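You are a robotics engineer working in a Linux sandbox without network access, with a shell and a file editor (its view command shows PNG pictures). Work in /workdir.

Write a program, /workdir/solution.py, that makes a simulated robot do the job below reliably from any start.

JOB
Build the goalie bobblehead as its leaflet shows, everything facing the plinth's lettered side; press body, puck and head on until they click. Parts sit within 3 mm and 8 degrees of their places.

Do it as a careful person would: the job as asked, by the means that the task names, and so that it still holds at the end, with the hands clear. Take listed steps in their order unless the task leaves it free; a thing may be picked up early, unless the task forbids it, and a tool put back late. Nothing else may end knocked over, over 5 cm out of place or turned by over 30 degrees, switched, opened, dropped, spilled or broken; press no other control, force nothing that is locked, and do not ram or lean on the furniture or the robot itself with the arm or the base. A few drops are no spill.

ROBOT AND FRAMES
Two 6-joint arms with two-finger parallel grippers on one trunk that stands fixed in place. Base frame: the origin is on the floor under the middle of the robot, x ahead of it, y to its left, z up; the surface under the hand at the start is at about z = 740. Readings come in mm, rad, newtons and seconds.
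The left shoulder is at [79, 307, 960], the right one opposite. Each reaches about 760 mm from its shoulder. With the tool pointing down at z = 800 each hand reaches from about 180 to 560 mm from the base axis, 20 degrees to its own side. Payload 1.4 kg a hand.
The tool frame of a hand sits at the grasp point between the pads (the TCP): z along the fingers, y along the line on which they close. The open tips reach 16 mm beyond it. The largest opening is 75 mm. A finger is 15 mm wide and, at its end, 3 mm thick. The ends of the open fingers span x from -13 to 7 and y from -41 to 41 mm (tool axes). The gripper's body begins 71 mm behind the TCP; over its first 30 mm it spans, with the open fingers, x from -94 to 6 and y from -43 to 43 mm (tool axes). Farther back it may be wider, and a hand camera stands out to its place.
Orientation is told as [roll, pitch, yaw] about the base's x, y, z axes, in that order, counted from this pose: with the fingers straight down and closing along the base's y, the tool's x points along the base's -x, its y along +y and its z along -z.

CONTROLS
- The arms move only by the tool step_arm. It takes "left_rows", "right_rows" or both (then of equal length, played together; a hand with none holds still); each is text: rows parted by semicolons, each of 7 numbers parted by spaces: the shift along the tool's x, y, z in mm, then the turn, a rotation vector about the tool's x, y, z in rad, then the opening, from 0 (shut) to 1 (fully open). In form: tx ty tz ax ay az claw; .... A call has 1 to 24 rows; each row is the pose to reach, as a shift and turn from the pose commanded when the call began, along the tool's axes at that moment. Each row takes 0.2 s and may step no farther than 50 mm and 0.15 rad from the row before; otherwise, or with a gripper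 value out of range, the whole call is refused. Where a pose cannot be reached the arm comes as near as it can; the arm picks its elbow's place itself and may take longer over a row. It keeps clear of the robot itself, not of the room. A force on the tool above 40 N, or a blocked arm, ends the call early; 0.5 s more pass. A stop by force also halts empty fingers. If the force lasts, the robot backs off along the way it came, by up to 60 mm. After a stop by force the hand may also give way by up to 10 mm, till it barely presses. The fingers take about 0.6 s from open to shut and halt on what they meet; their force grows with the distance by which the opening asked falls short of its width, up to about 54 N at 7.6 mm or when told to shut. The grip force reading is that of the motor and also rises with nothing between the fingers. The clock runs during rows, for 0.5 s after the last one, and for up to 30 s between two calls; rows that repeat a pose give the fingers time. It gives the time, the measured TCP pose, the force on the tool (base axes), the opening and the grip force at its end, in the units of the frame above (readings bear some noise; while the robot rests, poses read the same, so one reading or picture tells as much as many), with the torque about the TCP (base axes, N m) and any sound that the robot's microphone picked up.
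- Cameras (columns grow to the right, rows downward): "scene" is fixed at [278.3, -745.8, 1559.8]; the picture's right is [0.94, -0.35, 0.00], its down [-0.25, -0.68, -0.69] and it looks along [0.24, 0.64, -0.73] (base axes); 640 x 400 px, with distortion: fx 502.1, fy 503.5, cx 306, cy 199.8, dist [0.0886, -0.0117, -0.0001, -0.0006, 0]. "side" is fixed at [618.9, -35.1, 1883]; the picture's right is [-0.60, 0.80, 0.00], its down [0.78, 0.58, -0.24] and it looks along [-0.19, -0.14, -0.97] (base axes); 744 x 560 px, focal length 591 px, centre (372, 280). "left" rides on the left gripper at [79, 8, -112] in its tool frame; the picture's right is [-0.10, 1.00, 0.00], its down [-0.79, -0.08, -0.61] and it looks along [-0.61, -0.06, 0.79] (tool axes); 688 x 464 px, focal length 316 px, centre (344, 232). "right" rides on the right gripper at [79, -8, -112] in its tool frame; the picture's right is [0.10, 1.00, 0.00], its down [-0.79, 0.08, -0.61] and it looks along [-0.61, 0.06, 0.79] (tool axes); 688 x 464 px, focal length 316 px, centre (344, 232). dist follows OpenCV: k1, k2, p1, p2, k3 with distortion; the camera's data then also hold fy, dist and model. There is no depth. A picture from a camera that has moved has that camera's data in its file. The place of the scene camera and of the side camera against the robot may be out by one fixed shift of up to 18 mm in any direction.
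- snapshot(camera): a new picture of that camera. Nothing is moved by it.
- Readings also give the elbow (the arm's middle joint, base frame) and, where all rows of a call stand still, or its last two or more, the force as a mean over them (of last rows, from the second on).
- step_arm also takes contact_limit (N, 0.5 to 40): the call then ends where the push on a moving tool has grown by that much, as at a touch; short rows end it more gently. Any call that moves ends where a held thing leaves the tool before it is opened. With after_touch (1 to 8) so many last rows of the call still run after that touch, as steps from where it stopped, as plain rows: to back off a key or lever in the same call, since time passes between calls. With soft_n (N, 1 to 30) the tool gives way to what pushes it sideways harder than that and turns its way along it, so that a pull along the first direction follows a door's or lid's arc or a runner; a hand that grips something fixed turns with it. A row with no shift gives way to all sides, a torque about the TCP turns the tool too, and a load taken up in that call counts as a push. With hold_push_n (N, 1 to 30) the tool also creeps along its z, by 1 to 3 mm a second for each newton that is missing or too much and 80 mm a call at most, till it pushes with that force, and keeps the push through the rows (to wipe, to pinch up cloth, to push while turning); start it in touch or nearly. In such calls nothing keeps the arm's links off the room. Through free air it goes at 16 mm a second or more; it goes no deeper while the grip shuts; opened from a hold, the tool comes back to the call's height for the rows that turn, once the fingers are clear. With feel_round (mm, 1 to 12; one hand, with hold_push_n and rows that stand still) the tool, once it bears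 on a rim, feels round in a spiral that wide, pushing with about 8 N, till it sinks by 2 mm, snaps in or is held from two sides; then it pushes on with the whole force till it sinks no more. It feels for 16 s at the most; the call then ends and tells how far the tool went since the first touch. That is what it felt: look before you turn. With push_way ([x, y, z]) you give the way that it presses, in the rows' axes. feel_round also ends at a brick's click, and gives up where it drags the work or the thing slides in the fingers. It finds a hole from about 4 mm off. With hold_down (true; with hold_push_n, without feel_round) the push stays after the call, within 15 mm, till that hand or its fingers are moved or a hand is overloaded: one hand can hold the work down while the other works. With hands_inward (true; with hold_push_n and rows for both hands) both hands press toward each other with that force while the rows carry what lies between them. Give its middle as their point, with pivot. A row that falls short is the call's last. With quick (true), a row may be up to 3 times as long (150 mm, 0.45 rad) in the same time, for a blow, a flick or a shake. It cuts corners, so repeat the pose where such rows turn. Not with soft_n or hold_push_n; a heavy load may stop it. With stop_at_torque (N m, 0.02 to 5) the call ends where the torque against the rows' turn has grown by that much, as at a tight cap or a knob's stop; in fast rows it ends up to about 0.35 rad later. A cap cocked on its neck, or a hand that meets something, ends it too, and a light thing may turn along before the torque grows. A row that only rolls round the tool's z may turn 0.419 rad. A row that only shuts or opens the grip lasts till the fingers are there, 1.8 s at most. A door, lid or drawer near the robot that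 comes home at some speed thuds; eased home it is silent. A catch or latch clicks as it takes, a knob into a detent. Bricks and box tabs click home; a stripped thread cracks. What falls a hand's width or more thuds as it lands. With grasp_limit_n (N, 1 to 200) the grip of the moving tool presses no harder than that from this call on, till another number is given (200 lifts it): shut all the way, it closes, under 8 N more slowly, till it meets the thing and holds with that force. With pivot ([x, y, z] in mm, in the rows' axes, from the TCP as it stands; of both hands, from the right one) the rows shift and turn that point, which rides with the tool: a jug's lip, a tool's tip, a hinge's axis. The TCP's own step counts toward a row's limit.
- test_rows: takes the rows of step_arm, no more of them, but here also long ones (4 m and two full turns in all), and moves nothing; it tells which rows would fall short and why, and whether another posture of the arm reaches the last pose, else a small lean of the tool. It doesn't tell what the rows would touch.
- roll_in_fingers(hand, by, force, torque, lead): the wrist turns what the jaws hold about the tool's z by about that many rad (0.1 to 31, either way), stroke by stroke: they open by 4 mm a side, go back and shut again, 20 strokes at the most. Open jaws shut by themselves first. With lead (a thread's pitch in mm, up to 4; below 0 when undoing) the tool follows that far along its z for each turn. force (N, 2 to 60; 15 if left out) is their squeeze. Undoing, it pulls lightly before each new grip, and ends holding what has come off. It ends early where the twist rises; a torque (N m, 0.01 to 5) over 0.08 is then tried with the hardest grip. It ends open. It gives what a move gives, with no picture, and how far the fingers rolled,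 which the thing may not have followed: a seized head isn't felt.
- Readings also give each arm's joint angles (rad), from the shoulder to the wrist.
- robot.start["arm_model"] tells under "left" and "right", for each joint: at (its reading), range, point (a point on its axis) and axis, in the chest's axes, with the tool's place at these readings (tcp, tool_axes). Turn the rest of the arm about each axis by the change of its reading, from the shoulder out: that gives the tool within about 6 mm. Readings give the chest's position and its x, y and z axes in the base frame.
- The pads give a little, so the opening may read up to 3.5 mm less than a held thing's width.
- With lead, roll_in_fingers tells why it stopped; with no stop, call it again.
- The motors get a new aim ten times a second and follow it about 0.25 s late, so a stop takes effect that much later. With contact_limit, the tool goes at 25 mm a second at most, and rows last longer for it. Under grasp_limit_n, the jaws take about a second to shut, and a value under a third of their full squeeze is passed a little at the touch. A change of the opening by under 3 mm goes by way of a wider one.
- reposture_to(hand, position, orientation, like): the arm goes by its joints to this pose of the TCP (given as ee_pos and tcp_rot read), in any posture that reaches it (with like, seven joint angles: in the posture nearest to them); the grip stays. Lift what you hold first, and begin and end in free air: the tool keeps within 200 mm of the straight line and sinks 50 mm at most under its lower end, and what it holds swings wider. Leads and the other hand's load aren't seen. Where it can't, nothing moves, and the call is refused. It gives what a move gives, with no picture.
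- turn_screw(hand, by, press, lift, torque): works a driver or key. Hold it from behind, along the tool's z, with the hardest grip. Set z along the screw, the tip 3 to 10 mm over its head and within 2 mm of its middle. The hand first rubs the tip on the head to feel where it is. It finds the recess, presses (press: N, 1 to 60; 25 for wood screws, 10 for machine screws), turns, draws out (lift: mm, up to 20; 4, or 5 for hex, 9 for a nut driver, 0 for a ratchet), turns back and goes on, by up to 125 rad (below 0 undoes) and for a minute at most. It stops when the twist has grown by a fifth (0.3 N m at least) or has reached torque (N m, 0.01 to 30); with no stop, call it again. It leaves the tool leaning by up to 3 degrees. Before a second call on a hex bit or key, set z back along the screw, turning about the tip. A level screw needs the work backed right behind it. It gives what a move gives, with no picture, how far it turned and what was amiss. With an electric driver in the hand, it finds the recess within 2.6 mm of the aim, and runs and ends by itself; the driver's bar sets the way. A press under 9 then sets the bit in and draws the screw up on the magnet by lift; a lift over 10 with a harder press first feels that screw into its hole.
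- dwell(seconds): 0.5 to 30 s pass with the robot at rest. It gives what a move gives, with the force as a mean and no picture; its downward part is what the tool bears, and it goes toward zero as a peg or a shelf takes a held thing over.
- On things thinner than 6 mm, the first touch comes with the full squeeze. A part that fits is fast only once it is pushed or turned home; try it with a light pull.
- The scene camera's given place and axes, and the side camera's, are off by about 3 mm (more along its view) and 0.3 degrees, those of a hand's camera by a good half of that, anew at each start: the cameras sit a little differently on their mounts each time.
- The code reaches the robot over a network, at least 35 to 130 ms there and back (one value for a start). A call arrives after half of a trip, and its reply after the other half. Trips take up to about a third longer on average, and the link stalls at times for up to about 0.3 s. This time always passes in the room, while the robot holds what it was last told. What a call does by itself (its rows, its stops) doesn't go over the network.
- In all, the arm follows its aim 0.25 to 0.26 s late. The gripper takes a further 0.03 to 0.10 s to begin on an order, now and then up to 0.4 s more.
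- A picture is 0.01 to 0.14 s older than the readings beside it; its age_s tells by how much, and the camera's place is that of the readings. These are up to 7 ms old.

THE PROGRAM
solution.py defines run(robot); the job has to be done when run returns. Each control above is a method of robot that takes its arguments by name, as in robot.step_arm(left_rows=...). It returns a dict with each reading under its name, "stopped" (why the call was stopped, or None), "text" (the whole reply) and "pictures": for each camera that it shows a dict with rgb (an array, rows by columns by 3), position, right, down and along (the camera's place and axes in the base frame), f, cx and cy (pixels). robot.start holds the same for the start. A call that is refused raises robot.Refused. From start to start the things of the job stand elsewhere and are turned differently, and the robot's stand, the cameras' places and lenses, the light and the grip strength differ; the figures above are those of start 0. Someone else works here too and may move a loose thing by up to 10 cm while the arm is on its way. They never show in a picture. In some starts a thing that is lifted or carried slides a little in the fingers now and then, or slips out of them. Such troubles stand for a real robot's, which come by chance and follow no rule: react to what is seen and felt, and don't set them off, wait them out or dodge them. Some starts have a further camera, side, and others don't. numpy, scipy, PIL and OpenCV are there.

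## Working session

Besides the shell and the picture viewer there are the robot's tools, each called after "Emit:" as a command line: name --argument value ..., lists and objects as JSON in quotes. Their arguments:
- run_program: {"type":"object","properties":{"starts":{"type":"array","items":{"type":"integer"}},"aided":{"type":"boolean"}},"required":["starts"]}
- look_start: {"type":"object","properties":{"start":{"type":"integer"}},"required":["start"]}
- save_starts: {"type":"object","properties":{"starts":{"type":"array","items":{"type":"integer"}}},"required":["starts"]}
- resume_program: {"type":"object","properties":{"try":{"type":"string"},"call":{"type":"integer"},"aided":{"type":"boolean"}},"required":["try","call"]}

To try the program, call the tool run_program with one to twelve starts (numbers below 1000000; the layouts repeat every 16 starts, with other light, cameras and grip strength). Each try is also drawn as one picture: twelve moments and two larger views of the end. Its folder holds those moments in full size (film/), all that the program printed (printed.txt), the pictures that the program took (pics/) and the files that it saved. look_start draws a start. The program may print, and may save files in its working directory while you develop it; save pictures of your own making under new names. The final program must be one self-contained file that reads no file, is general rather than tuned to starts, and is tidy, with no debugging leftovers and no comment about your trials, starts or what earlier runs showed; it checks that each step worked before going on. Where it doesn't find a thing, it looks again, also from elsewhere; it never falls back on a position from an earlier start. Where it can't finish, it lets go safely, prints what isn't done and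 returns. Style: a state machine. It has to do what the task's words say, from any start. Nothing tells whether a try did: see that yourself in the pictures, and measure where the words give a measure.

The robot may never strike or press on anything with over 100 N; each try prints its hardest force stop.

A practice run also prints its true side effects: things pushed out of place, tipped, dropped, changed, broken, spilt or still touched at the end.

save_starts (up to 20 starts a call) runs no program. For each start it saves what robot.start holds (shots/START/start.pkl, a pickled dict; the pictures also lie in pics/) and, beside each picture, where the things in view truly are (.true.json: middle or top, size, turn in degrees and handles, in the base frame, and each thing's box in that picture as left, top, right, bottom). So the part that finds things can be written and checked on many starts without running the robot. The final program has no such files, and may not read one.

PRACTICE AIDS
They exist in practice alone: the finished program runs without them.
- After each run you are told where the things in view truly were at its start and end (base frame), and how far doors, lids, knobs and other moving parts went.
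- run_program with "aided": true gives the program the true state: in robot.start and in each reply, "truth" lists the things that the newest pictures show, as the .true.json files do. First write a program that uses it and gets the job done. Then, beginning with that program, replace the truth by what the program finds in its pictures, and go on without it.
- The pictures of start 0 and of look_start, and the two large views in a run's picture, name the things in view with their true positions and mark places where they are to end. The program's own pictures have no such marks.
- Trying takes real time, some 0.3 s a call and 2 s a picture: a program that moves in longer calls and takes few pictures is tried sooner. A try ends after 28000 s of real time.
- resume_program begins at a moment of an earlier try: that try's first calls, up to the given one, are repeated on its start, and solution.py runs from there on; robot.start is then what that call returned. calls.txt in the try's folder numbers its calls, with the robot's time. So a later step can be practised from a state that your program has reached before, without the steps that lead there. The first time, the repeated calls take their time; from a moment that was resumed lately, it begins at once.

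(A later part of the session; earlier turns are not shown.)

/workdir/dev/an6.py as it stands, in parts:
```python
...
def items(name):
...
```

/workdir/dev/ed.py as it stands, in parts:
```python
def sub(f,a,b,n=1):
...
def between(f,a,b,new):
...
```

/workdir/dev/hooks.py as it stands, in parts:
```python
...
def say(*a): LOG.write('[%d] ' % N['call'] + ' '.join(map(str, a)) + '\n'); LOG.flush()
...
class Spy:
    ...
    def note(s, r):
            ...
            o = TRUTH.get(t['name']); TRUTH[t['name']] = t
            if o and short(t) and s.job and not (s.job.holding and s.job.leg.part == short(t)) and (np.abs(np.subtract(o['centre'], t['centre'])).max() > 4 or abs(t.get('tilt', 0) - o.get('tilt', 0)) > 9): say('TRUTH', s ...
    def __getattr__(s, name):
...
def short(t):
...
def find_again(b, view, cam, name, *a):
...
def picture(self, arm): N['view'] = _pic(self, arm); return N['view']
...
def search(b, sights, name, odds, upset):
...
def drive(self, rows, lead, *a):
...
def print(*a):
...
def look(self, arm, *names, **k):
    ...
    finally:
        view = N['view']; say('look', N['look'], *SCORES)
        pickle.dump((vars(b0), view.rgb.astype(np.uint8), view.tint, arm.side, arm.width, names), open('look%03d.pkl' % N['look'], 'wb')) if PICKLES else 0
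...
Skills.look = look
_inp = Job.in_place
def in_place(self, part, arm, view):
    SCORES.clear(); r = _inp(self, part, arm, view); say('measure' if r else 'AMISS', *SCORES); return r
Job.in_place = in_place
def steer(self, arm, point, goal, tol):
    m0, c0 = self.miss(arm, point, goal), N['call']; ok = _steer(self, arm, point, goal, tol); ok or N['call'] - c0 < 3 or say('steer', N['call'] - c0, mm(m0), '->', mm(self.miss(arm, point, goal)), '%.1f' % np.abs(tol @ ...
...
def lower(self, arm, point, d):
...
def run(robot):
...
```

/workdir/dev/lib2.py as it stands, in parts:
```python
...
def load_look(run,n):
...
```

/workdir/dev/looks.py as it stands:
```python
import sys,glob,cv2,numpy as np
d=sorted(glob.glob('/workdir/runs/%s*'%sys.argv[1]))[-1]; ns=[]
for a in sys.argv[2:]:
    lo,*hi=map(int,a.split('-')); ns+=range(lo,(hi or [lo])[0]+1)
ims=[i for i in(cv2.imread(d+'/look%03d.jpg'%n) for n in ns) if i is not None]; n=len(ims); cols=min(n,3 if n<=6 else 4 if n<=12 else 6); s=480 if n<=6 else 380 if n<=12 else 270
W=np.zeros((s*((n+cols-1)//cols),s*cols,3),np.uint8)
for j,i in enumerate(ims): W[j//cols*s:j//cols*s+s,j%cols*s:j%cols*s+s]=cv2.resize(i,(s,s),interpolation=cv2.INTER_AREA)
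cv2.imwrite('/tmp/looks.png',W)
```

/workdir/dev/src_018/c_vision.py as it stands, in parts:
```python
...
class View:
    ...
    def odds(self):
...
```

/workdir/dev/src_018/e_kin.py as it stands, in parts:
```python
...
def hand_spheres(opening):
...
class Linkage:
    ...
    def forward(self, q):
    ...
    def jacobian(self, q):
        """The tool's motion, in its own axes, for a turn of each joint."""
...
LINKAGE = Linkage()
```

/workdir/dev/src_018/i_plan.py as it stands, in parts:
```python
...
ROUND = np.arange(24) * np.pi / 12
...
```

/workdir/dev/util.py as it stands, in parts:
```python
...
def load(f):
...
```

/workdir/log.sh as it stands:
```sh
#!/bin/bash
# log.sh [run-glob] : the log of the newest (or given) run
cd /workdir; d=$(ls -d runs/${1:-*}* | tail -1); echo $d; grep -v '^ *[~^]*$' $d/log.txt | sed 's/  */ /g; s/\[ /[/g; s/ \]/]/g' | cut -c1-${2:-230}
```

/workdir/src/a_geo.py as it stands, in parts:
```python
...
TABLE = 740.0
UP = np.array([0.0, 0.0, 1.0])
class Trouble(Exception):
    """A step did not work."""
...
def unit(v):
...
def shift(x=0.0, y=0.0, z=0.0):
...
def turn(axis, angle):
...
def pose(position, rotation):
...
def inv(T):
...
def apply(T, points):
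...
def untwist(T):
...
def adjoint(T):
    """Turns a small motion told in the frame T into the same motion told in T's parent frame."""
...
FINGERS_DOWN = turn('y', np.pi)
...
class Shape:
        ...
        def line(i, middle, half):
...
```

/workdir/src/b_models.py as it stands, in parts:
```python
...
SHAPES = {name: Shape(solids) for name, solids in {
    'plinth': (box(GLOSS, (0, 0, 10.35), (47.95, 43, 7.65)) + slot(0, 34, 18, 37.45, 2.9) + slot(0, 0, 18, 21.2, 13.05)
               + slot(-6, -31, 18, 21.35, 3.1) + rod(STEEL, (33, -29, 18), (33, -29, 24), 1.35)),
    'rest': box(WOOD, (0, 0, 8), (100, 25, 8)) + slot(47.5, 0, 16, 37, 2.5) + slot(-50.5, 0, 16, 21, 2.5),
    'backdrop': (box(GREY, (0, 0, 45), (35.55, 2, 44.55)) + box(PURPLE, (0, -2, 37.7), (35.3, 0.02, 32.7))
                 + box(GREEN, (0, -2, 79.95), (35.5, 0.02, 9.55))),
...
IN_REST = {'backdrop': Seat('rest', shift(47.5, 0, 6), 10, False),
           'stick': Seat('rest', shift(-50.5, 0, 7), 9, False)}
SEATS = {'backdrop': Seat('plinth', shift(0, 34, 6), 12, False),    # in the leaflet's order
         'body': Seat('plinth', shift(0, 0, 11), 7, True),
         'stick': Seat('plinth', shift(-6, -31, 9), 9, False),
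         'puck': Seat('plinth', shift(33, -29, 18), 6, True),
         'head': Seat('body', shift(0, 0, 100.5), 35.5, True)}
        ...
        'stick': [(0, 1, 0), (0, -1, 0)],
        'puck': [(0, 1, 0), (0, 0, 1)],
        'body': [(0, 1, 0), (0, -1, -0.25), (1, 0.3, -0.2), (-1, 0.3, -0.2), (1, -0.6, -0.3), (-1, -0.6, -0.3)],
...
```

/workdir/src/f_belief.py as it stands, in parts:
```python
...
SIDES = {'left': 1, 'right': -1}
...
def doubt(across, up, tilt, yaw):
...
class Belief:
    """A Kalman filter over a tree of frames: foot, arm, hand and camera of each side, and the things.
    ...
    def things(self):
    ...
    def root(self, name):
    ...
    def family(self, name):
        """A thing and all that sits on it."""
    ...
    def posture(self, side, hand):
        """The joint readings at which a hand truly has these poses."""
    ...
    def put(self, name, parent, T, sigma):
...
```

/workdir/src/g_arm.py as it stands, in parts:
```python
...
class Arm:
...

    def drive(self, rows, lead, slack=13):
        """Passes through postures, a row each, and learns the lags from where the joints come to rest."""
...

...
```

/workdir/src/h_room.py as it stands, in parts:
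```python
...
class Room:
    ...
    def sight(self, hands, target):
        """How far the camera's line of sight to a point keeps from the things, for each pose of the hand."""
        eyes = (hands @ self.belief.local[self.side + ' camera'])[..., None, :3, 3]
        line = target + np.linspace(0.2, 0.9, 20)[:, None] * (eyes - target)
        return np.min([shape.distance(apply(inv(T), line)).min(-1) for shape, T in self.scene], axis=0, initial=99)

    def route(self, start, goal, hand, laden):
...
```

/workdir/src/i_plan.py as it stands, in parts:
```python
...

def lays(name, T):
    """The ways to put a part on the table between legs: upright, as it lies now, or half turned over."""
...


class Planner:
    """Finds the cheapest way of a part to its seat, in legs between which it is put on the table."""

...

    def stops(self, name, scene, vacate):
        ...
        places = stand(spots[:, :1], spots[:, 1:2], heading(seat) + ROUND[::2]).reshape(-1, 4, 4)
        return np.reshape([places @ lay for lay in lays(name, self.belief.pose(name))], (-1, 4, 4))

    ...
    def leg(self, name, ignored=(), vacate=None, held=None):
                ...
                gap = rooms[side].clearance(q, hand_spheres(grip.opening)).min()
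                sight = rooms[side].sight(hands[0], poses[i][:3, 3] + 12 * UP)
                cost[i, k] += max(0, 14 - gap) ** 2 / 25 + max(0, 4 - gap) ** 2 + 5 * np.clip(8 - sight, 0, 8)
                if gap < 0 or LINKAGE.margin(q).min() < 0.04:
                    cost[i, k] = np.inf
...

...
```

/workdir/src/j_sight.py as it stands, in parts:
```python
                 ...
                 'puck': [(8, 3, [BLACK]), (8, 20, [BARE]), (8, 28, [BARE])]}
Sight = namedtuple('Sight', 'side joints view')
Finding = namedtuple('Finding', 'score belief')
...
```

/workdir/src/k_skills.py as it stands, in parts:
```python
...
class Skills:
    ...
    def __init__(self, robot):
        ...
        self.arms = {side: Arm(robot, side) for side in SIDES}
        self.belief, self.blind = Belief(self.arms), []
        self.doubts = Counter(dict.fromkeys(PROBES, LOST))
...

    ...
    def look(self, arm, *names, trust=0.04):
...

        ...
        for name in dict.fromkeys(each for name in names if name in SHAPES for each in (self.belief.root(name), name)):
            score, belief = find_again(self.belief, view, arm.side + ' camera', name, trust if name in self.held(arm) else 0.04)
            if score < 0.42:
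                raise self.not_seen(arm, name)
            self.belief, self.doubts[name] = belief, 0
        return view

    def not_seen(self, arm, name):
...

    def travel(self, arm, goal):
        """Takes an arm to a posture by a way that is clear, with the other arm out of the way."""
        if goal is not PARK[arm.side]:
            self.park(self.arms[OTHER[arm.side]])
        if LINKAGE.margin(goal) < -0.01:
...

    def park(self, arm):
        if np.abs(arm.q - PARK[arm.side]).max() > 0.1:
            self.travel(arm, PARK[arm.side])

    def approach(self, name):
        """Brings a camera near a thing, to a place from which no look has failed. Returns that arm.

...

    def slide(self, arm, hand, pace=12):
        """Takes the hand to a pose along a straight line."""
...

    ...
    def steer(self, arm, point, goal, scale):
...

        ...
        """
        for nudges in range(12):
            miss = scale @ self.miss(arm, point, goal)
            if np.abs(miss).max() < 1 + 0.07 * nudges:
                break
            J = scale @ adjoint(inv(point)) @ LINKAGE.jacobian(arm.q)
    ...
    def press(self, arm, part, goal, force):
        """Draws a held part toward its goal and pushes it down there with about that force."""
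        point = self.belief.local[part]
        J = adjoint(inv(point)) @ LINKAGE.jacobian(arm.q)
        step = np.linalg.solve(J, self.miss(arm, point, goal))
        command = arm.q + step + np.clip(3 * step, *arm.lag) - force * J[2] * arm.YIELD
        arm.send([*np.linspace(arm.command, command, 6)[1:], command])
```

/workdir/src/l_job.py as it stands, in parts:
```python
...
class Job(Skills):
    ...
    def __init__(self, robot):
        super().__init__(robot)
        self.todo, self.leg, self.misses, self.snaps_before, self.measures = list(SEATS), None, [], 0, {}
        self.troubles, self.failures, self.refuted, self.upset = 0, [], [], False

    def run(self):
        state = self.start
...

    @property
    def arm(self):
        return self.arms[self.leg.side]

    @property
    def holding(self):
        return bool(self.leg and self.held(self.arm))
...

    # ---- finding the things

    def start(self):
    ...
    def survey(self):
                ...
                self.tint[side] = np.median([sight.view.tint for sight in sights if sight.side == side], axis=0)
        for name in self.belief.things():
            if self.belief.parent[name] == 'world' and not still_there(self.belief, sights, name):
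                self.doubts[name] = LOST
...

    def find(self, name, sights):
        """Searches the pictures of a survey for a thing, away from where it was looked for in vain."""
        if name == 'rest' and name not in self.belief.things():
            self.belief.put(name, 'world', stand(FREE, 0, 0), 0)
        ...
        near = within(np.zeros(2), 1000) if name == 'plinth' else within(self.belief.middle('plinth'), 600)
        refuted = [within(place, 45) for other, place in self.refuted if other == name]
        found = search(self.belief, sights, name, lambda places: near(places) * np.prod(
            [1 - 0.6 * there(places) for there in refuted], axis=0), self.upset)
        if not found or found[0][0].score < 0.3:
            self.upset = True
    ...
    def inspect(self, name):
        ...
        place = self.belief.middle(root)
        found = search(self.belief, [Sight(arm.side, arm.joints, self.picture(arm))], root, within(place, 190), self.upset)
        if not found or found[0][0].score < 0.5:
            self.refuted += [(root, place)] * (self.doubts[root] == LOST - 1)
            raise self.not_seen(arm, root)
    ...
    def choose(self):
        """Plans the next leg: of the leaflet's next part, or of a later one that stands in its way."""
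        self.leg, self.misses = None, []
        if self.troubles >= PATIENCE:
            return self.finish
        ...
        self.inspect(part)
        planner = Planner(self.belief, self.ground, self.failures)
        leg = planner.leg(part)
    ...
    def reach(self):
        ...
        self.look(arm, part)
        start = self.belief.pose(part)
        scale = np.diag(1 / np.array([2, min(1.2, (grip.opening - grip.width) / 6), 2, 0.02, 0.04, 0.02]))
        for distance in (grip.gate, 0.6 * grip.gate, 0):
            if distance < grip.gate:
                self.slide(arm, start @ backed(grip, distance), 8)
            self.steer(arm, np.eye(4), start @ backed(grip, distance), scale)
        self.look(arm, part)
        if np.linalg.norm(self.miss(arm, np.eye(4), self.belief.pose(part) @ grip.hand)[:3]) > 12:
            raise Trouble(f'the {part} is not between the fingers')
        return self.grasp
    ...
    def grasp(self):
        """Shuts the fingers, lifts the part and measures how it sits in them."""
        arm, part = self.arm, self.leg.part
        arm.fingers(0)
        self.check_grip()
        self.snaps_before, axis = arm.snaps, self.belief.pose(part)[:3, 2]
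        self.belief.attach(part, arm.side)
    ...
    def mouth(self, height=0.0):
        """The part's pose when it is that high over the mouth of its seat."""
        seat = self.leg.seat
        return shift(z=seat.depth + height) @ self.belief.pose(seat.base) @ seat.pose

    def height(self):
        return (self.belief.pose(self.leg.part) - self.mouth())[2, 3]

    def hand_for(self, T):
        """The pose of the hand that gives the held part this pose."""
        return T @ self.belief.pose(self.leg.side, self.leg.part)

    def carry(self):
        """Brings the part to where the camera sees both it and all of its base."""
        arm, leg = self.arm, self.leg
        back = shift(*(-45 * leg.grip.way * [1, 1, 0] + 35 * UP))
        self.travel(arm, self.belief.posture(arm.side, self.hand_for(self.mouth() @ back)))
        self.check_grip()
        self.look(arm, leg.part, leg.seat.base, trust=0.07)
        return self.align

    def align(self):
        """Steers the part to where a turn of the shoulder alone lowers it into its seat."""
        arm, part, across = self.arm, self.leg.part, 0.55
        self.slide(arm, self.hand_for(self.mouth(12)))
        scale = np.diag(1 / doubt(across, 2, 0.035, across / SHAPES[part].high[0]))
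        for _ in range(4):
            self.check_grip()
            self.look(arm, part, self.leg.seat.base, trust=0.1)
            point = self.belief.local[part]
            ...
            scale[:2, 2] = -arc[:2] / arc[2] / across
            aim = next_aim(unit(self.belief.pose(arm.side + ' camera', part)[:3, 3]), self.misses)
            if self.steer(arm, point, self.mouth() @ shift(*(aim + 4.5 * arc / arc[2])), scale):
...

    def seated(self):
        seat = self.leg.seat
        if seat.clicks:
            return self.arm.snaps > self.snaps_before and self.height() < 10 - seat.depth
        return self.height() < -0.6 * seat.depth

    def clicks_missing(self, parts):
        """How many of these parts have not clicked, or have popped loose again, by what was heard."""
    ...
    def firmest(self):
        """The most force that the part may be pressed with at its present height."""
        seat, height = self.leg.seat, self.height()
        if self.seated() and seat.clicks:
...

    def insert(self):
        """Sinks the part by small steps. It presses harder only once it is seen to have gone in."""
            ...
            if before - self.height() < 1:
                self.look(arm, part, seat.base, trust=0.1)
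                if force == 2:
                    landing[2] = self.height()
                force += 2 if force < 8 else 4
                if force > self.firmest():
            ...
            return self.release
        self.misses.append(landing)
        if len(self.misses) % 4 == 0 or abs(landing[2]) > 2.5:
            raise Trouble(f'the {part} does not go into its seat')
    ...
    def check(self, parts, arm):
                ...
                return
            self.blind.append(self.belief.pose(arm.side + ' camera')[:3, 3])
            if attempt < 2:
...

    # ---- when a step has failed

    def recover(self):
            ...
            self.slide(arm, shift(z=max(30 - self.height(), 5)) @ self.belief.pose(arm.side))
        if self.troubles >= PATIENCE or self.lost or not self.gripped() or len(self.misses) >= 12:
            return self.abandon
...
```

```bash
cd /workdir && python3 - <<'EOF'
import re,glob,collections,numpy as np
S=collections.defaultdict(list)
for d in glob.glob('runs/019_start1[234]')+glob.glob('runs/018*')+glob.glob('runs/016_start8'):
    for l in open(d+'/log.txt'):
        if '] look' in l:
            for n,s in re.findall(r'(plinth|rest|backdrop|body|stick|puck|head) (-?\d\.\d\d)',l): S[n].append(float(s))
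for n,v in S.items(): print(n,len(v),np.percentile(v,[0,1,5,25,50,95]).round(2))
EOF
grep -h "press 1[0-9]\|press 2[0-9]" runs/01[6-9]*/log.txt | head -20; ./log.sh 019_start12 170 | sed -n '/^\[132\]/,/^\[211\]/p' | grep -v "steer"; grep -n "puck" runs/019_start13/log.txt | head -8
```

```text
rest 70 [0.52 0.55 0.57 0.62 0.66 0.78]
backdrop 118 [0.75 0.76 0.78 0.82 0.86 0.93]
plinth 368 [0.58 0.59 0.64 0.7  0.73 0.84]
body 175 [0.52 0.55 0.59 0.63 0.65 0.69]
stick 135 [0.61 0.63 0.67 0.7  0.73 0.78]
puck 92 [0.55 0.55 0.57 0.66 0.72 0.89]
head 108 [0.51 0.52 0.54 0.61 0.65 0.76]
[203] press 12 h -3.5 -> -5.2 [-0.8  4.7] F [2.5 3.6 7.6]
[204] press 12 h -5.2 -> -9.3 [-2.  1.] F [2.1 2.8 4.6]
[205] press 12 h -9.3 -> -9.5 [-2.1  0.7] F [3.9 3.6 2.5]
[207] press 16 h -9.2 -> -11.1 [-1.4  5.6] F [6.8 4.1 3.4]
[208] press 16 h -11.1 -> -10.1 [-0.6  6.1] F [4.5 2.1 1.9]
[132] look 36 body 0.64 [6.2 0.4 -0. -0. -0.1 -0.]
[132] == reach t=262/131 right body to plinth z70 p0.55 c12
[135] look 37 body 0.66 [-1.3 -0.8 0.4 -0. 0.1 0.]
[137] look 38 body 0.64 [0.1 -0. 0. -0. 0. -0.]
[143] look 39 body 0.63 [0.1 0.3 0. -0. -0. -0.]
[144] shut 58.2
[145] TEXT stopped in row 8 (right hand): the held thing left the tool; the commanded pose is now the measured one
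[147] PRINT grasp: the right arm was stopped: stopped in row 8 (right hand): the held thing left the tool; the commanded pose is now the measured one
[147] == recover t=289/133 w=0.0
[149] == choose t=293/133 w=74.9
[149] == survey t=293/133 
[163] FAR 40 body 0.61/1 (538,-327,758) y-171 d[-0.01 1. -0.] rival 0.55 (578,-144,780) y-42 d[-0.97 -0.22 -0.14] 103s
[163] == choose t=317/239 
[165] NEAR 41 body 0.66/2 (539,-327,757) y-170 d[-0. 1. -0.] rival 0.50 (544,-191,777) y135 d[-0.81 -0.55 -0.2] 28s
[165] plan 7 body 24 4s
[165] plan 8 body 24 1s
[165] == reach t=352/272 right body to plinth z69 p1.28 c24
[168] look 42 body 0.59 [-5.2 -0.5 3.5 0.4 -0. 0.3]
[170] look 43 body 0.61 [0.5 -0.2 -0.7 -0.1 -0. 0.1]
[172] PRINT reach: the right hand is held up
[172] == recover t=395/274 w=74.9
[172] == choose t=395/274 w=74.9
[174] look 44 body 0.64 [1.8 0.2 -1. -0.2 0.1 -0.2]
[174] plan 9 body 27 1s
[174] plan 10 body 27 1s
[174] == reach t=400/277 right body to plinth z80 p1.35 c27
[176] look 45 body 0.59 [-1.8 -0. 1.5 0.1 -0.1 0.1]
[178] look 46 body 0.55 [0.8 0.1 -0.6 -0. -0. 0.1]
[188] look 47 body 0.58 [0.8 0.5 -0.7 0. 0. 0.]
[189] shut 51.3
[191] look 48 body 0.56 [0.4 0.1 -0.3 0. 0.3 0.4]
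[194] look 49 body 0.52 [0.2 -0.9 -2.2 -0.6 -0.1 -0.3] plinth 0.60 [-0. -0.8 -0.9 -0.1 -0. -0.]
[196] look 50 body 0.55 [0. -0. -0. -0. 0. -0.1] plinth 0.61 [0.6 0.8 -0.6 0.2 0. -0.2]
[200] look 51 body 0.56 [0. -0.1 -0. -0. -0. -0.] plinth 0.59 [0.2 -0.2 -0.7 0. 0. -0.1]
[203] lower [0. -0.3 -1.6 0.9 -0.8 0.4] w=49.7
[204] press 2 h -1.6 -> -5.6 [-0.3 -1.] F [-1.4 -0.7 0.9]
[205] TEXT heard: snap
[205] press 2 h -5.6 -> -6.8 [-0.5 0.2] F [-0.6 -0.4 3.2]
[206] == release t=458/285 body misses []
[209] look 52 plinth 0.58 [0.2 -0.5 -0.2 -0.1 -0. -0.]
[209] measure body 0.57 [0. 0.2 0.5 -1. -0.2 0.]
[209] == choose t=463/286 
[211] look 53 rest 0.63 [0.3 0.1 -0.1 -0.1 0.1 -0.2] stick 0.73 [0.6 -0. 0.2 -0.4 -0.3 -0.1]
5:[18] FAR 4 puck 0.90/5 (526,16,745) y0 d rival 0.60 (541,88,745) y0 d 2s
73:[143] NEAR 40 puck 0.77/1 (527,17,745) y0 d 0s
74:[143] == reach t=276/139 right puck to plinth  z20 p0.70 c22
75:[146] look 41 puck 0.79 [-0.8  1.3 -0.4 -0.1 -0.   0.1]
76:[148] look 42 puck 0.83 [-0.2  0.5 -0.3 -0.1 -0.   0. ]
78:[155] look 43 puck 0.81 [ 0.3 -0.  -0.3 -0.1 -0.   0. ]
80:[158] look 44 puck 0.83 [-1.7  0.6  0.9 -0.3  0.6 -0. ]
81:[160] look 45 puck 0.71 [-0.   0.  -0.  -0.1  0.2 -0. ] plinth 0.73 [ 0.9 -0.  -0.  -0.1 -0.1 -0.1]
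```

```bash
cd /workdir && python3 dev/looks.py 019_start13 42 43 44; python3 - <<'EOF'
exec(open('/workdir/dev/lib2.py').read())
np.set_printoptions(precision=3)
for run,a,b in(('019_start12',165,190),('019_start15',139,180)):
  for d in pickle.load(open('/workdir/runs/%s/drives.pkl'%run,'rb')):
    if a<=d[0]<=b: print(d[0],d[1],d[2],'goal',d[5],'short',d[5]-d[7],(LINKAGE.forward(d[5])-LINKAGE.forward(d[7]))[:3,3].round(1))
EOF
sed -n '169,173p' runs/019_start12/calls.txt
```

```text
167 right 24 goal [-0.249  1.238  0.6    1.366 -0.291  1.095] short [-0.001  0.003  0.01   0.018 -0.005 -0.002] [-6.3  1.7 -2.8]
169 right 5 goal [-0.237  1.259  0.647  1.286 -0.289  1.107] short [-0.001 -0.001 -0.023  0.001  0.001 -0.001] [ 5.3 -1.9  5.2]
173 right 20 goal [0.1   0.523 1.604 0.603 0.345 0.776] short [-0.003 -0.004  0.011 -0.008  0.002  0.001] [-1.2 -1.6 -1.1]
175 right 20 goal [-0.245  1.223  0.605  1.34  -0.228  1.105] short [ 0.     0.011 -0.002  0.021 -0.003 -0.003] [-5.6  1.9 -4.3]
177 right 6 goal [-0.237  1.232  0.684  1.246 -0.226  1.112] short [-0.002 -0.008 -0.016 -0.007 -0.    -0.002] [ 6.6 -2.4  7.1]
179 right 1 goal [-0.235  1.24   0.678  1.253 -0.235  1.105] short [ 0.002  0.006  0.011  0.002 -0.002 -0.005] [-4.  2. -5.]
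180 right 1 goal [-0.237  1.234  0.679  1.251 -0.233  1.109] short [ 0.    -0.004 -0.002 -0.004 -0.003 -0.002] [2.2 0.2 2.6]
181 right 4 goal [-0.231  1.227  0.748  1.186 -0.227  1.117] short [ 0.001 -0.02   0.005 -0.007 -0.006 -0.   ] [4.  0.3 8.7]
182 right 1 goal [-0.232  1.229  0.744  1.192 -0.239  1.118] short [ 0.002 -0.015  0.003 -0.006 -0.001  0.003] [3.5 0.3 6.5]
183 right 1 goal [-0.234  1.234  0.733  1.198 -0.238  1.112] short [ 0.001 -0.007  0.015 -0.005 -0.002  0.003] [-1.3  0.9  0.2]
184 right 6 goal [-0.224  1.243  0.798  1.12  -0.228  1.125] short [ 0.002 -0.007  0.013 -0.013 -0.001  0.006] [1.  0.9 0.2]
185 right 1 goal [-0.22   1.249  0.785  1.133 -0.227  1.131] short [ 0.005  0.004 -0.008 -0.004  0.003 -0.001] [ 2.4  1.5 -0.5]
186 right 1 goal [-0.225  1.245  0.793  1.122 -0.243  1.12 ] short [ 0.001 -0.005  0.01   0.003 -0.004 -0.002] [-2.5  1.4  0.4]
187 right 1 goal [-0.226  1.25   0.792  1.119 -0.244  1.118] short [ 0.     0.008 -0.008  0.012 -0.003 -0.003] [-1.9  1.1 -1.7]
190 right 6 goal [-0.228  1.192  0.765  1.209 -0.239  1.12 ] short [ 0.003 -0.002 -0.018  0.006 -0.003  0.001] [3.9 1.2 5.4]
141 left 33 goal [-0.285  0.732  1.642  0.853  0.37  -1.135] short [ 0.002  0.001  0.007 -0.007  0.005  0.001] [-0.7  0.3 -1.2]
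146 left 40 goal [-0.463  0.08   2.396  0.083  0.189  0.3  ] short [ 0.    -0.005 -0.001 -0.007  0.002  0.002] [ 2.2 -1.3  2.5]
149 left 35 goal [-0.262  0.987  1.212  1.182  0.324 -0.993] short [-0.001  0.013 -0.013  0.019  0.001  0.002] [-2.2  0.2 -1.5]
151 left 5 goal [-0.261  1.032  1.231  1.116  0.319 -0.992] short [-0.001 -0.003 -0.004 -0.002 -0.003 -0.001] [ 2.4 -0.6  1.5]
153 left 1 goal [-0.26   1.035  1.236  1.118  0.336 -0.998] short [-0.001 -0.     0.006 -0.001  0.001 -0.003] [-1.7 -0.2 -0.6]
154 left 1 goal [-0.259  1.036  1.23   1.119  0.325 -0.986] short [-0.    -0.001  0.004 -0.003  0.002 -0.001] [-0.4 -0.2 -0.2]
155 left 3 goal [-0.261  1.044  1.24   1.094  0.32  -0.992] short [ 0.001 -0.004  0.011 -0.012 -0.004 -0.001] [-0.1  0.9 -1.6]
156 left 1 goal [-0.262  1.052  1.229  1.107  0.324 -0.99 ] short [-0.001  0.004  0.002 -0.002 -0.001 -0.001] [-1.1 -0.1 -2. ]
157 left 1 goal [-0.261  1.054  1.227  1.108  0.324 -0.989] short [ 0.     0.005 -0.     0.     0.     0.   ] [-1.   0.3 -2. ]
158 left 1 goal [-0.261  1.054  1.227  1.108  0.324 -0.989] short [-0.001 -0.006  0.001 -0.001  0.    -0.002] [ 1.  -0.8  2.2]
159 left 1 goal [-0.26   1.05   1.226  1.11   0.324 -0.988] short [ 0.001 -0.005 -0.003  0.004 -0.001  0.001] [1.2 0.3 2.5]
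160 left 1 goal [-0.26   1.049  1.229  1.106  0.325 -0.989] short [-0.001 -0.006  0.001 -0.    -0.    -0.001] [ 0.7 -0.7  2.1]
161 left 1 goal [-0.259  1.05   1.228  1.107  0.326 -0.988] short [-0.002  0.007  0.     0.     0.001 -0.001] [-1.7 -0.5 -2.6]
162 left 1 goal [-0.257  1.054  1.228  1.106  0.325 -0.987] short [ 0.     0.004  0.001 -0.002  0.001  0.001] [-0.8  0.1 -1.8]
163 left 1 goal [-0.257  1.055  1.226  1.108  0.324 -0.988] short [-0.    -0.008  0.003 -0.001 -0.     0.001] [ 0.9 -0.3  2.6]
164 left 1 goal [-0.257  1.053  1.224  1.109  0.324 -0.984] short [ 0.001  0.003 -0.005  0.003  0.    -0.002] [ 0.3  0.2 -0.3]
165 left 4 goal [-0.261  1.066  1.242  1.07   0.32  -0.992] short [ 0.001  0.015 -0.014 -0.006  0.002 -0.005] [ 3.1 -0.7 -3.8]
166 left 1 goal [-0.262  1.073  1.236  1.076  0.328 -0.987] short [-0.001  0.009 -0.003 -0.003 -0.01  -0.001] [-0.   1.2 -4. ]
167 left 1 goal [-0.268  1.064  1.24   1.078  0.309 -1.002] short [-0.005  0.003 -0.004  0.002 -0.023 -0.003] [-0.1  1.5 -2.4]
168 left 1 goal [-0.264  1.073  1.235  1.077  0.321 -0.988] short [-0.001  0.004  0.006 -0.007 -0.009 -0.003] [-1.1  1.4 -3.8]
169 left 1 goal [-0.263  1.076  1.229  1.084  0.321 -0.985] short [-0.001  0.008 -0.002 -0.    -0.008  0.001] [-1.   1.3 -3.5]
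170 left 1 goal [-0.262  1.075  1.23   1.084  0.322 -0.992] short [ 0.001  0.005  0.002 -0.002 -0.007 -0.004] [-0.9  1.6 -3.1]
171 left 1 goal [-0.263  1.076  1.228  1.086  0.322 -0.991] short [ 0.     0.006  0.001 -0.    -0.007 -0.004] [-1.1  1.4 -3. ]
172 left 1 goal [-0.263  1.077  1.227  1.086  0.322 -0.988] short [-0.001  0.007 -0.001  0.001 -0.009 -0.001] [-1.1  1.4 -3. ]
173 left 1 goal [-0.263  1.076  1.229  1.085  0.322 -0.991] short [ 0.     0.005  0.003 -0.003 -0.008 -0.001] [-1.   1.5 -3.1]
174 left 1 goal [-0.263  1.077  1.226  1.088  0.322 -0.991] short [-0.     0.004  0.002 -0.001 -0.01  -0.002] [-1.   1.7 -2.9]
175 left 1 goal [-0.263  1.079  1.224  1.089  0.321 -0.988] short [ 0.     0.006  0.    -0.    -0.011  0.   ] [-0.9  2.1 -3.2]
176 left 1 goal [-0.263  1.079  1.223  1.089  0.32  -0.989] short [-0.     0.005  0.002 -0.002 -0.013 -0.001] [-1.   2.  -3.3]
177 left 1 goal [-0.263  1.08   1.221  1.091  0.321 -0.985] short [-0.    -0.003  0.016 -0.014 -0.012 -0.006] [-1.3  1.9 -3.3]
169 392.0 s step_arm
170 392.1 s snapshot
171 394.0 s step_arm
172 395.2 s step_arm
173 400.5 s step_arm
```

View /tmp/looks.png

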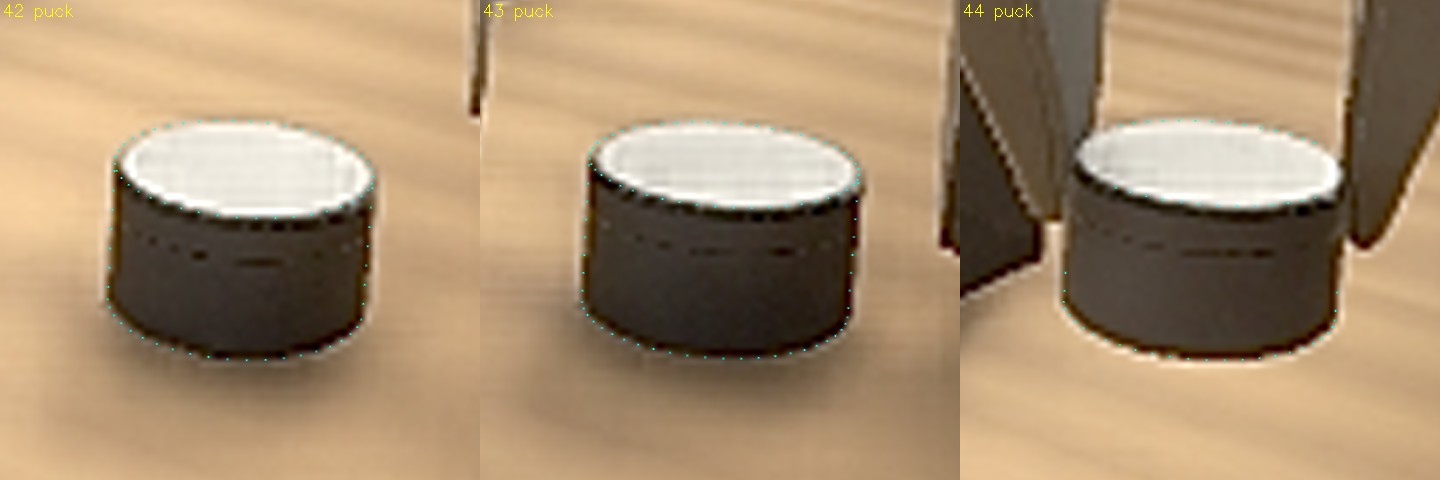

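```bash
cd /workdir && python3 - <<'EOF'
exec(open('/workdir/dev/lib2.py').read())
import re
for d in sorted(glob.glob('runs/01[6-9]*')):
    last=None; best=None
    for l in open(d+'/log.txt'):
        m=re.search(r'\] look (\d+) (\w+)',l)
        if m: last=int(m[1]),m[2]
        m=re.search(r'\] press (\d+)',l)
        if m and int(m[1])>=8 and last:
            try: b,view,side,names=load_look(d[5:]+'',last[0])
            except Exception as e: continue
            if last[1] not in b.parent or b.parent[last[1]]!=side: continue
            J=adjoint(inv(b.local[last[1]]))@LINKAGE.jacobian(b.joints[side]); dq=int(m[1])*J[2]*Arm.YIELD; c=(np.linalg.norm(J[:3]@dq).round(),np.abs(dq).max().round(3),last[1],int(m[1]))
            best=max(best or c,c)
    print(d,best)
EOF
```

```text
runs/016_start0 None
runs/016_start3 None
runs/016_start6 None
runs/016_start8 (np.float64(65.0), np.float64(0.072), 'head', 8)
runs/017_start10 None
runs/017_start11 None
runs/017_start3 None
runs/017_start4 None
runs/017_start7 None
runs/017_start9 None
runs/018_start10 (np.float64(37.0), np.float64(0.041), 'head', 8)
runs/018_start11 (np.float64(36.0), np.float64(0.041), 'head', 8)
runs/018_start3 None
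runs/018_start4 None
runs/018_start7 (np.float64(89.0), np.float64(0.136), 'puck', 16)
runs/018_start9 (np.float64(51.0), np.float64(0.053), 'head', 8)
runs/019_start12 None
runs/019_start13 None
runs/019_start14 None
runs/019_start15 (np.float64(99.0), np.float64(0.125), 'stick', 8)
```

```bash
cd /workdir && cat > /tmp/e.py <<'EOF'
exec(open('/workdir/dev/ed.py').read())
K,L,P,R='src/k_skills.py','src/l_job.py','src/i_plan.py','src/h_room.py'
sub('src/b_models.py',"'puck': [(0, 1, 0), (0, 0, 1)],","'puck': [(0, 1, 0)],")
sub('src/g_arm.py',"def drive(self, rows, lead, slack=13):","def drive(self, rows, lead, slack=20):")
# room
sub(R,"""        return np.min([shape.distance(apply(inv(T), line)).min(-1) for shape, T in self.scene], axis=0, initial=99)
""","""        gaps = [shape.distance(apply(inv(T), line)) for shape, T in self.scene]
        gaps.append((cdist(line.reshape(-1, 3), self.other[0]) - self.other[1] + 20).min(1).reshape(line.shape[:-1]))
        return np.min(gaps, axis=(0, -1))
""")
sub(R,"keeps from the things, for each pose","keeps from all that, for each pose")
# planner
between(P,"def lays(name, T):","class Planner",'''def blind(belief, side, hand):
    """Whether the camera of a hand that has this pose on a part fails to see the part's foot from above."""
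    camera = hand @ belief.local[side + ' camera']
    _, down, ahead = apply(inv(camera), -10 * UP)
    return down < -0.67 * ahead or unit(camera[:3, 3])[2] < 0.2


def lays(belief, name):
    """The ways to put a part on the table between legs: upright, as it lies now, or half turned over."""
    down = -belief.pose(name)[2, :3]
    lying = belief.parent[name] == 'world' and down[2] > -0.95
    if name in IN_REST:
        return [SHAPES[name].lying((0, np.sign(down[1]) or 1, 0))] * int(lying)
    downs = [down] * int(lying) + [down * [1, 1, 0] + [0, 0.01, 0]] * int(down[2] > 0.3)
    return [np.eye(4)] + [SHAPES[name].lying(each) for each in downs]


''')
sub(P,"lays(name, self.belief.pose(name))","lays(self.belief, name)")
sub(P,"""                sight = rooms[side].sight(hands[0], poses[i][:3, 3] + 12 * UP)
                cost[i, k] += max(0, 14 - gap) ** 2 / 25 + max(0, 4 - gap) ** 2 + 5 * np.clip(8 - sight, 0, 8)
""","""                sight = rooms[side].sight(hands[0], poses[i][:3, 3] + 12 * UP if i in ends else hands[0][:3, 3])
                cost[i, k] += max(0, 14 - gap) ** 2 / 25 + max(0, 4 - gap) ** 2
                cost[i, k] += 14 if i in ends and blind(belief, side, grip.hand) else 5 * np.clip(8 - sight, 0, 8)
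""")
# skills
sub(K,"""            score, belief = find_again(self.belief, view, arm.side + ' camera', name, trust if name in self.held(arm) else 0.04)
            if score < 0.42:
""","""            held = self.belief.parent[name] in SIDES
            score, belief = find_again(self.belief, view, arm.side + ' camera', name, trust if held else 0.04)
            if score < SEEN[name]:
""")
sub(K,"            self.belief, self.doubts[name] = belief, 0\n        return view\n","            self.belief, self.doubts[name] = belief, 0\n")
sub('src/j_sight.py',"Sight = namedtuple(","SEEN = {**dict.fromkeys(SHAPES, 0.42), 'plinth': 0.5, 'backdrop': 0.55}    # the least score of a true fit\nSight = namedtuple(")
sub(K,'''    def travel(self, arm, goal):
        """Takes an arm to a posture by a way that is clear, with the other arm out of the way."""
        if goal is not PARK[arm.side]:
''','''    def travel(self, arm, goal, alone=True):
        """Takes an arm to a posture by a way that is clear. If it is to be alone, the other arm is parked first."""
        if alone:
''')
sub(K,"            self.travel(arm, PARK[arm.side])","            self.travel(arm, PARK[arm.side], alone=False)")
between(K,"    def approach(self, name):","    def slide(",'''    def vantage(self, arm, name, alone=True):
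        """The cost and the posture of an arm's best near view of a thing, from where no look has just failed.

        A hand that holds a part sees the thing beside the part.
        """
        belief, side, held = self.belief, arm.side, self.held(arm)
        middle = apply(belief.pose(name), SHAPES[name].middle)
        azimuth, pitch, aside = (a.ravel() for a in np.meshgrid(ROUND, np.arange(0.05, 1.2, 0.15), (-90, 90) if held else 0))
        distance = 175 if self.doubts[belief.root(name)] >= MISSED else 125 if alone else 90
        hands = shift(*middle) @ turn('z', azimuth) @ turn('y', -pitch) @ FINGERS_DOWN @ shift(-10, aside, -distance)
        q, eyes = belief.posture(side, hands), (hands @ belief.local[side + ' camera'])[:, :3, 3]
        gap = Room(belief, self.ground, side, held, alone).clearance(q, self.bulk(arm))
        free = Room(belief, self.ground, side, [*belief.family(name), *held], alone).sight(hands, middle)
        cost = (strain(q) + 4 * (pitch - 0.6) ** 2 + np.maximum(0, 45 - gap) ** 2 / 60 + np.maximum(0, 25 - free) / 5
                + sum(5 * np.exp(-((eyes - eye) ** 2).sum(1) / 100 ** 2) for eye in self.bad_views[-2:]))
        return cost.min() + (np.abs(arm.q - PARK[side]).max() < 0.1), q[cost.argmin()]

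    def approach(self, name):
        """Brings a camera near a thing, that of the hand that holds a part if any does. Returns that arm."""
        arms = [arm for arm in self.arms.values() if self.held(arm)] or self.arms.values()
        (cost, q), arm = min(((self.vantage(arm, name), arm) for arm in arms), key=lambda option: option[0][0])
        if cost > 45:
            self.doubts[self.belief.root(name)] += 1
            raise Trouble(f'no camera gets near the {name}')
        self.travel(arm, q)
        return arm

''')
sub(K,"self.belief, self.blind = Belief(self.arms), []","self.belief, self.bad_views = Belief(self.arms), []")
sub(K,"self.blind.append(","self.bad_views.append(")
sub(K,"""        for nudges in range(12):
            miss = scale @ self.miss(arm, point, goal)
            if np.abs(miss).max() < 1 + 0.07 * nudges:
""","""        for nudges in range(10):
            miss = scale @ self.miss(arm, point, goal)
            if np.abs(miss).max() < 1 + 0.07 * nudges:
""")
sub(K,'''        """Draws a held part toward its goal and pushes it down there with about that force."""''','''        """Draws a held part toward its goal and pushes it down there with about that force.

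        The command leads the soft arm by 80 mm at most, or the arm would count as blocked.
        """''')
sub(K,"        command = arm.q + step + np.clip(3 * step, *arm.lag) - force * J[2] * arm.YIELD\n","""        give = J[2] * arm.YIELD
        command = arm.q + step + np.clip(3 * step, *arm.lag) - give * min(force, 80 / np.linalg.norm(J[:3] @ give))
""")
# job
between(L,"        self.todo, self.leg, self.misses,","    def run(self):","""        self.todo, self.measures, self.reviewed = list(SEATS), {}, False
        self.leg, self.eye, self.misses, self.setbacks, self.sunk, self.snaps_before = None, None, [], 0, np.inf, 0
        self.troubles, self.failures, self.refuted, self.upset = 0, [], [], False

""")
sub(L,"""    # ---- finding the things
""","""    @property
    def unchecked(self):
        return [part for part in SEATS if part not in self.todo and part not in self.measures]

    # ---- finding the things
""")
sub(L,"""        for name in self.belief.things():
            if self.belief.parent[name] == 'world' and not still""","""        for part in self.unchecked:
            self.dismiss(part)
        for name in self.belief.things():
            if self.belief.parent[name] == 'world' and not still""")
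between(L,"        refuted = [within(place, 45)","        if not found or found[0][0].score < 0.3:","""        found = search(self.belief, sights, name, self.odds(name, near), self.upset)
""")
sub(L,'''    def find(self, name, sights):
        """Searches the pictures of a survey for a thing, away from where it was looked for in vain."""
''','''    def odds(self, name, near):
        """The odds of places for a thing, less where others are and where it was looked for in vain."""
        taken = [self.belief.middle(other) for other in self.belief.things()
                 if self.belief.root(other) != name and other not in self.lost]
        unlikely = [within(place, 40) for place in taken + [place for other, place in self.refuted if other == name]]
        return lambda places: near(places) * np.min([1 - 0.5 * there(places) for there in unlikely], axis=0, initial=1)

    def find(self, name, sights):
        """Searches the pictures of a survey for a thing."""
''')
sub(L,"""        found = search(self.belief, [Sight(arm.side, arm.joints, self.picture(arm))], root, within(place, 190), self.upset)
        if not found or found[0][0].score < 0.5:
""","""        sight = Sight(arm.side, arm.joints, self.picture(arm))
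        found = search(self.belief, [sight], root, self.odds(root, within(place, 190)), self.upset)
        if not found or found[0][0].score < SEEN[root] + 0.05:
""")
between(L,"        self.leg, self.misses = None, []\n","        planner = Planner(","""        self.leg, self.eye, self.misses, self.setbacks = None, None, [], 0
        if self.troubles >= PATIENCE:
            return self.finish
        if self.ground is None or self.lost:
            return self.survey
        if self.doubts['plinth']:
            self.inspect('plinth')
        if self.unchecked:
            return self.verify
        if not self.todo:
            return self.finish if self.reviewed else self.review
        part = self.todo[0]
        self.inspect(part)
""")
sub(L,"""        start = self.belief.pose(part)
        scale = np""","""        start = self.belief.pose(part)
        tips = apply(start @ grip.hand, hand_spheres(grip.opening)[:, :3])[:, 2].min() - TABLE
        start = shift(z=max(0, 4 - tips)) @ start
        scale = np""")
sub(L,"""            self.steer(arm, np.eye(4), start @ backed(grip, distance), scale)
""","""            self.steer(arm, np.eye(4), start @ backed(grip, distance), scale)
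        if tips < 3:
            self.lower(arm, np.eye(4), 8)
""")
sub(L,"        self.snaps_before, axis = arm.snaps, self.belief.pose(part)[:3, 2]","        self.snaps_before, self.sunk, axis = arm.snaps, np.inf, self.belief.pose(part)[:3, 2]")
between(L,"    def carry(self):","    def align(self):",'''    def carry(self):
        """Brings the part near its seat. The other hand's camera watches if its own cannot, or has not done well."""
        arm, leg, other = self.arm, self.leg, self.arms[OTHER[self.leg.side]]
        watched = blind(self.belief, arm.side, self.belief.pose(arm.side, leg.part)) or self.setbacks % 3 == 2
        back = shift(z=25) if watched else shift(*(-45 * leg.grip.way * [1, 1, 0] + 35 * UP))
        self.eye = arm
        self.travel(arm, self.belief.posture(arm.side, self.hand_for(self.mouth() @ back)))
        self.check_grip()
        if watched:
            cost, q = self.vantage(other, leg.seat.base, alone=False)
            if cost < 20:
                self.travel(other, q, alone=False)
                self.eye = other
        self.look(self.eye, leg.seat.base, leg.part, trust=0.07)
        return self.align

''')
sub(L,"            self.look(arm, part, self.leg.seat.base, trust=0.1)","            self.look(self.eye, part, self.leg.seat.base, trust=0.1)")
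sub(L,"self.belief.pose(arm.side + ' camera', part)[:3, 3]), self.misses)","self.belief.pose(self.eye.side + ' camera', part)[:3, 3]), self.misses)")
between(L,"    def seated(self):","    def clicks_missing",'''    def seated(self):
        seat = self.leg.seat
        if seat.clicks:
            return self.arm.snaps > self.snaps_before and self.height() < 10 - seat.depth
        return -seat.depth - 4 < self.sunk < -0.55 * seat.depth

''')
between(L,"        seat, height = self.leg.seat, self.height()","    def insert(self):",'''        seat = self.leg.seat
        if self.seated():
            return 24 if seat.clicks else 4 * (self.sunk > 2 - seat.depth)
        if not -seat.depth - 4 < self.sunk < -1.8:
            return 4
        return 24 if seat.clicks and self.sunk < 9 - seat.depth else 8

''')
sub(L,"""                self.look(arm, part, seat.base, trust=0.1)
                if force == 2:
                    landing[2] = self.height()
""","""                self.look(self.eye, part, seat.base, trust=0.1)
                self.sunk = self.height()
                if force == 2:
                    landing[2] = self.sunk
""")
sub(L,"        self.misses.append(landing)\n","        self.misses, self.sunk = [*self.misses, landing], np.inf\n")
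between(L,"    def in_place(self, part, arm, view):","    # ---- when a step has failed",'''    def measure(self, part, view, camera):
        """Measures a part against its seat in a picture, and notes the result if it is within the bounds."""
        seat, belief = SEATS[part], self.belief.moved()
        belief.put(part, seat.base, seat.pose, doubt(1, 2, 0.04, 0.04))
        score, belief = find_again(belief, view, camera, part)
        off = untwist(inv(seat.pose) @ belief.local[part])
        distance, angle = np.linalg.norm(off[:3]), np.degrees(np.linalg.norm(off[3:]))
        if score >= SEEN[part] and distance < 3 and angle < 8:
            self.belief, self.doubts[part] = belief, 0
            self.measures[part] = f'{distance:.1f} mm and {angle:.1f} degrees from its place'

    def dismiss(self, part):
        """Gives up a part that was not seen in its place. If it has no click to vouch for it, it is done again."""
        self.doubts[part] = 0
        if SEATS[part].clicks:
            self.measures[part] = 'clicked on, but not seen to be within 3 mm and 8 degrees of its place'
        else:
            self.todo = [name for name in SEATS if name == part or name in self.todo]
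            self.doubts[part], self.upset = LOST, True
            self.belief.forget(part)

    def verify(self):
        """Measures the parts that have been put on; one that seems amiss is looked at from elsewhere."""
        arm, self.leg, self.eye = self.eye, None, None
        arm = arm or self.approach(self.unchecked[0])
        view = self.look(arm, 'plinth')
        for part in self.unchecked:
            self.measure(part, view, arm.side + ' camera')
        for part in self.unchecked:
            self.bad_views.append(self.belief.pose(arm.side + ' camera')[:3, 3])
            self.doubts[part] += 1
            if self.doubts[part] == LOST:
                self.dismiss(part)
        return self.choose

    def review(self):
        """Has all parts measured once more, now that the last one is on."""
        self.measures, self.reviewed, self.eye = {}, True, self.approach('body')
        return self.verify

''')
sub(K,"            self.belief, self.doubts[name] = belief, 0\n","            self.belief, self.doubts[name] = belief, 0\n        return view\n")
sub(L,"""        arm, part = self.arm, self.leg.part
        if not self.holding:""","""        arm, part = self.arm, self.leg.part
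        self.setbacks += 1
        if not self.holding:""")
sub(L,"or len(self.misses) >= 12:","or self.setbacks > 5:")
sub(K,"self.bad_views[-2:]","self.bad_views[-3:]")
H='dev/hooks.py'
between(H,"_inp = Job.in_place","def steer(","""_inp = Job.measure
def measure(self, part, *a):
    SCORES.clear(); _inp(self, part, *a); say('measure' if part in self.measures else 'AMISS', *SCORES)
Job.measure = measure
""")
sub(H,"say('look', N['look'], *SCORES)","say('look', N['look'], arm.side[0], *SCORES)")
sub(H,"if o and short(t)","if o and 'tilt' in t and short(t)")
EOF
python3 /tmp/e.py && ./build.sh hooks && (python3 dev/dry.py 016_start0 015_start1 015_start2 018_start3 019_start15 & python3 dev/dry.py 016_start6 018_start7 019_start12 019_start13 019_start14; wait)
```

```text
2109 solution.py
6 4s back:r z82 p0.40 c15|body:r z69 p0.70 c25>(480,-80)|body:r z70 p0.55 c12|stic:r z81 p0.40 c17|puck:r z20 p0.70 c22|head:r z46 p0.40 c12
0 6s back:r z51 p0.70 c13|body:l z68 p1.00 c20|stic:r z80 p0.55 c18|puck:l z20 p0.70 c41>(520,40)|puck:r z20 p0.70 c22|head:r z46 p0.40 c25>(440,-80)|head:r z45 p0.70 c13
7 3s back:r z68 p0.10 c14|body:r z81 p0.40 c27>(480,-280)|body:r z70 p0.55 c12|stic:r z81 p0.40 c17|puck:r z20 p0.70 c22|head:r z46 p0.25 c13
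1 3s back:r z52 p0.40 c12|body:l z68 p1.00 c16|stic:r z81 p0.40 c17|puck:r z20 p0.70 c22|head:r z46 p0.40 c12
12 3s back:r z52 p0.55 c12|body:r z69 p0.70 c25>(440,-80)|body:r z70 p0.55 c12|stic:r z81 p0.40 c17|puck:r z20 p0.70 c22|head:r z45 p0.70 c25>(400,-520)|head:r z46 p0.40 c12
2 3s head:r z46 p0.40 c24>(440,-40)|back:r z65 p1.00 c16|body:l z69 p0.70 c26>(360,40)|body:l z70 p0.55 c13|stic:r z80 p0.70 c18|puck:r z20 p0.70 c22|head:l z46 p0.40 c12
13 4s back:r z52 p0.25 c13|body:r z70 p0.55 c12|stic:r z81 p0.40 c17|puck:r z20 p0.70 c22|head:r z46 p0.40 c12
3 3s back:r z53 p0.10 c13|body:r z81 p0.55 c27>(360,-200)|body:r z70 p0.55 c12|stic:r z81 p0.40 c17|puck:r z20 p0.70 c22|head:r z46 p0.25 c12
14 6s back:r z52 p0.40 c12|body:r z70 p0.55 c13|stic:r z81 p0.40 c17|puck:r z20 p0.70 c22|head:l z46 p0.40 c24>(320,-40)|head:r z46 p0.40 c12
15 6s body:r z70 p0.55 c25>(320,200)|back:r z88 p1.35 c43|body:l z70 p0.55 c12|stic:r z39 p1.00 c18|head:l z46 p0.40 c24>(360,240)|puck:l z20 p0.70 c23|head:l z46 p0.40 c12
```

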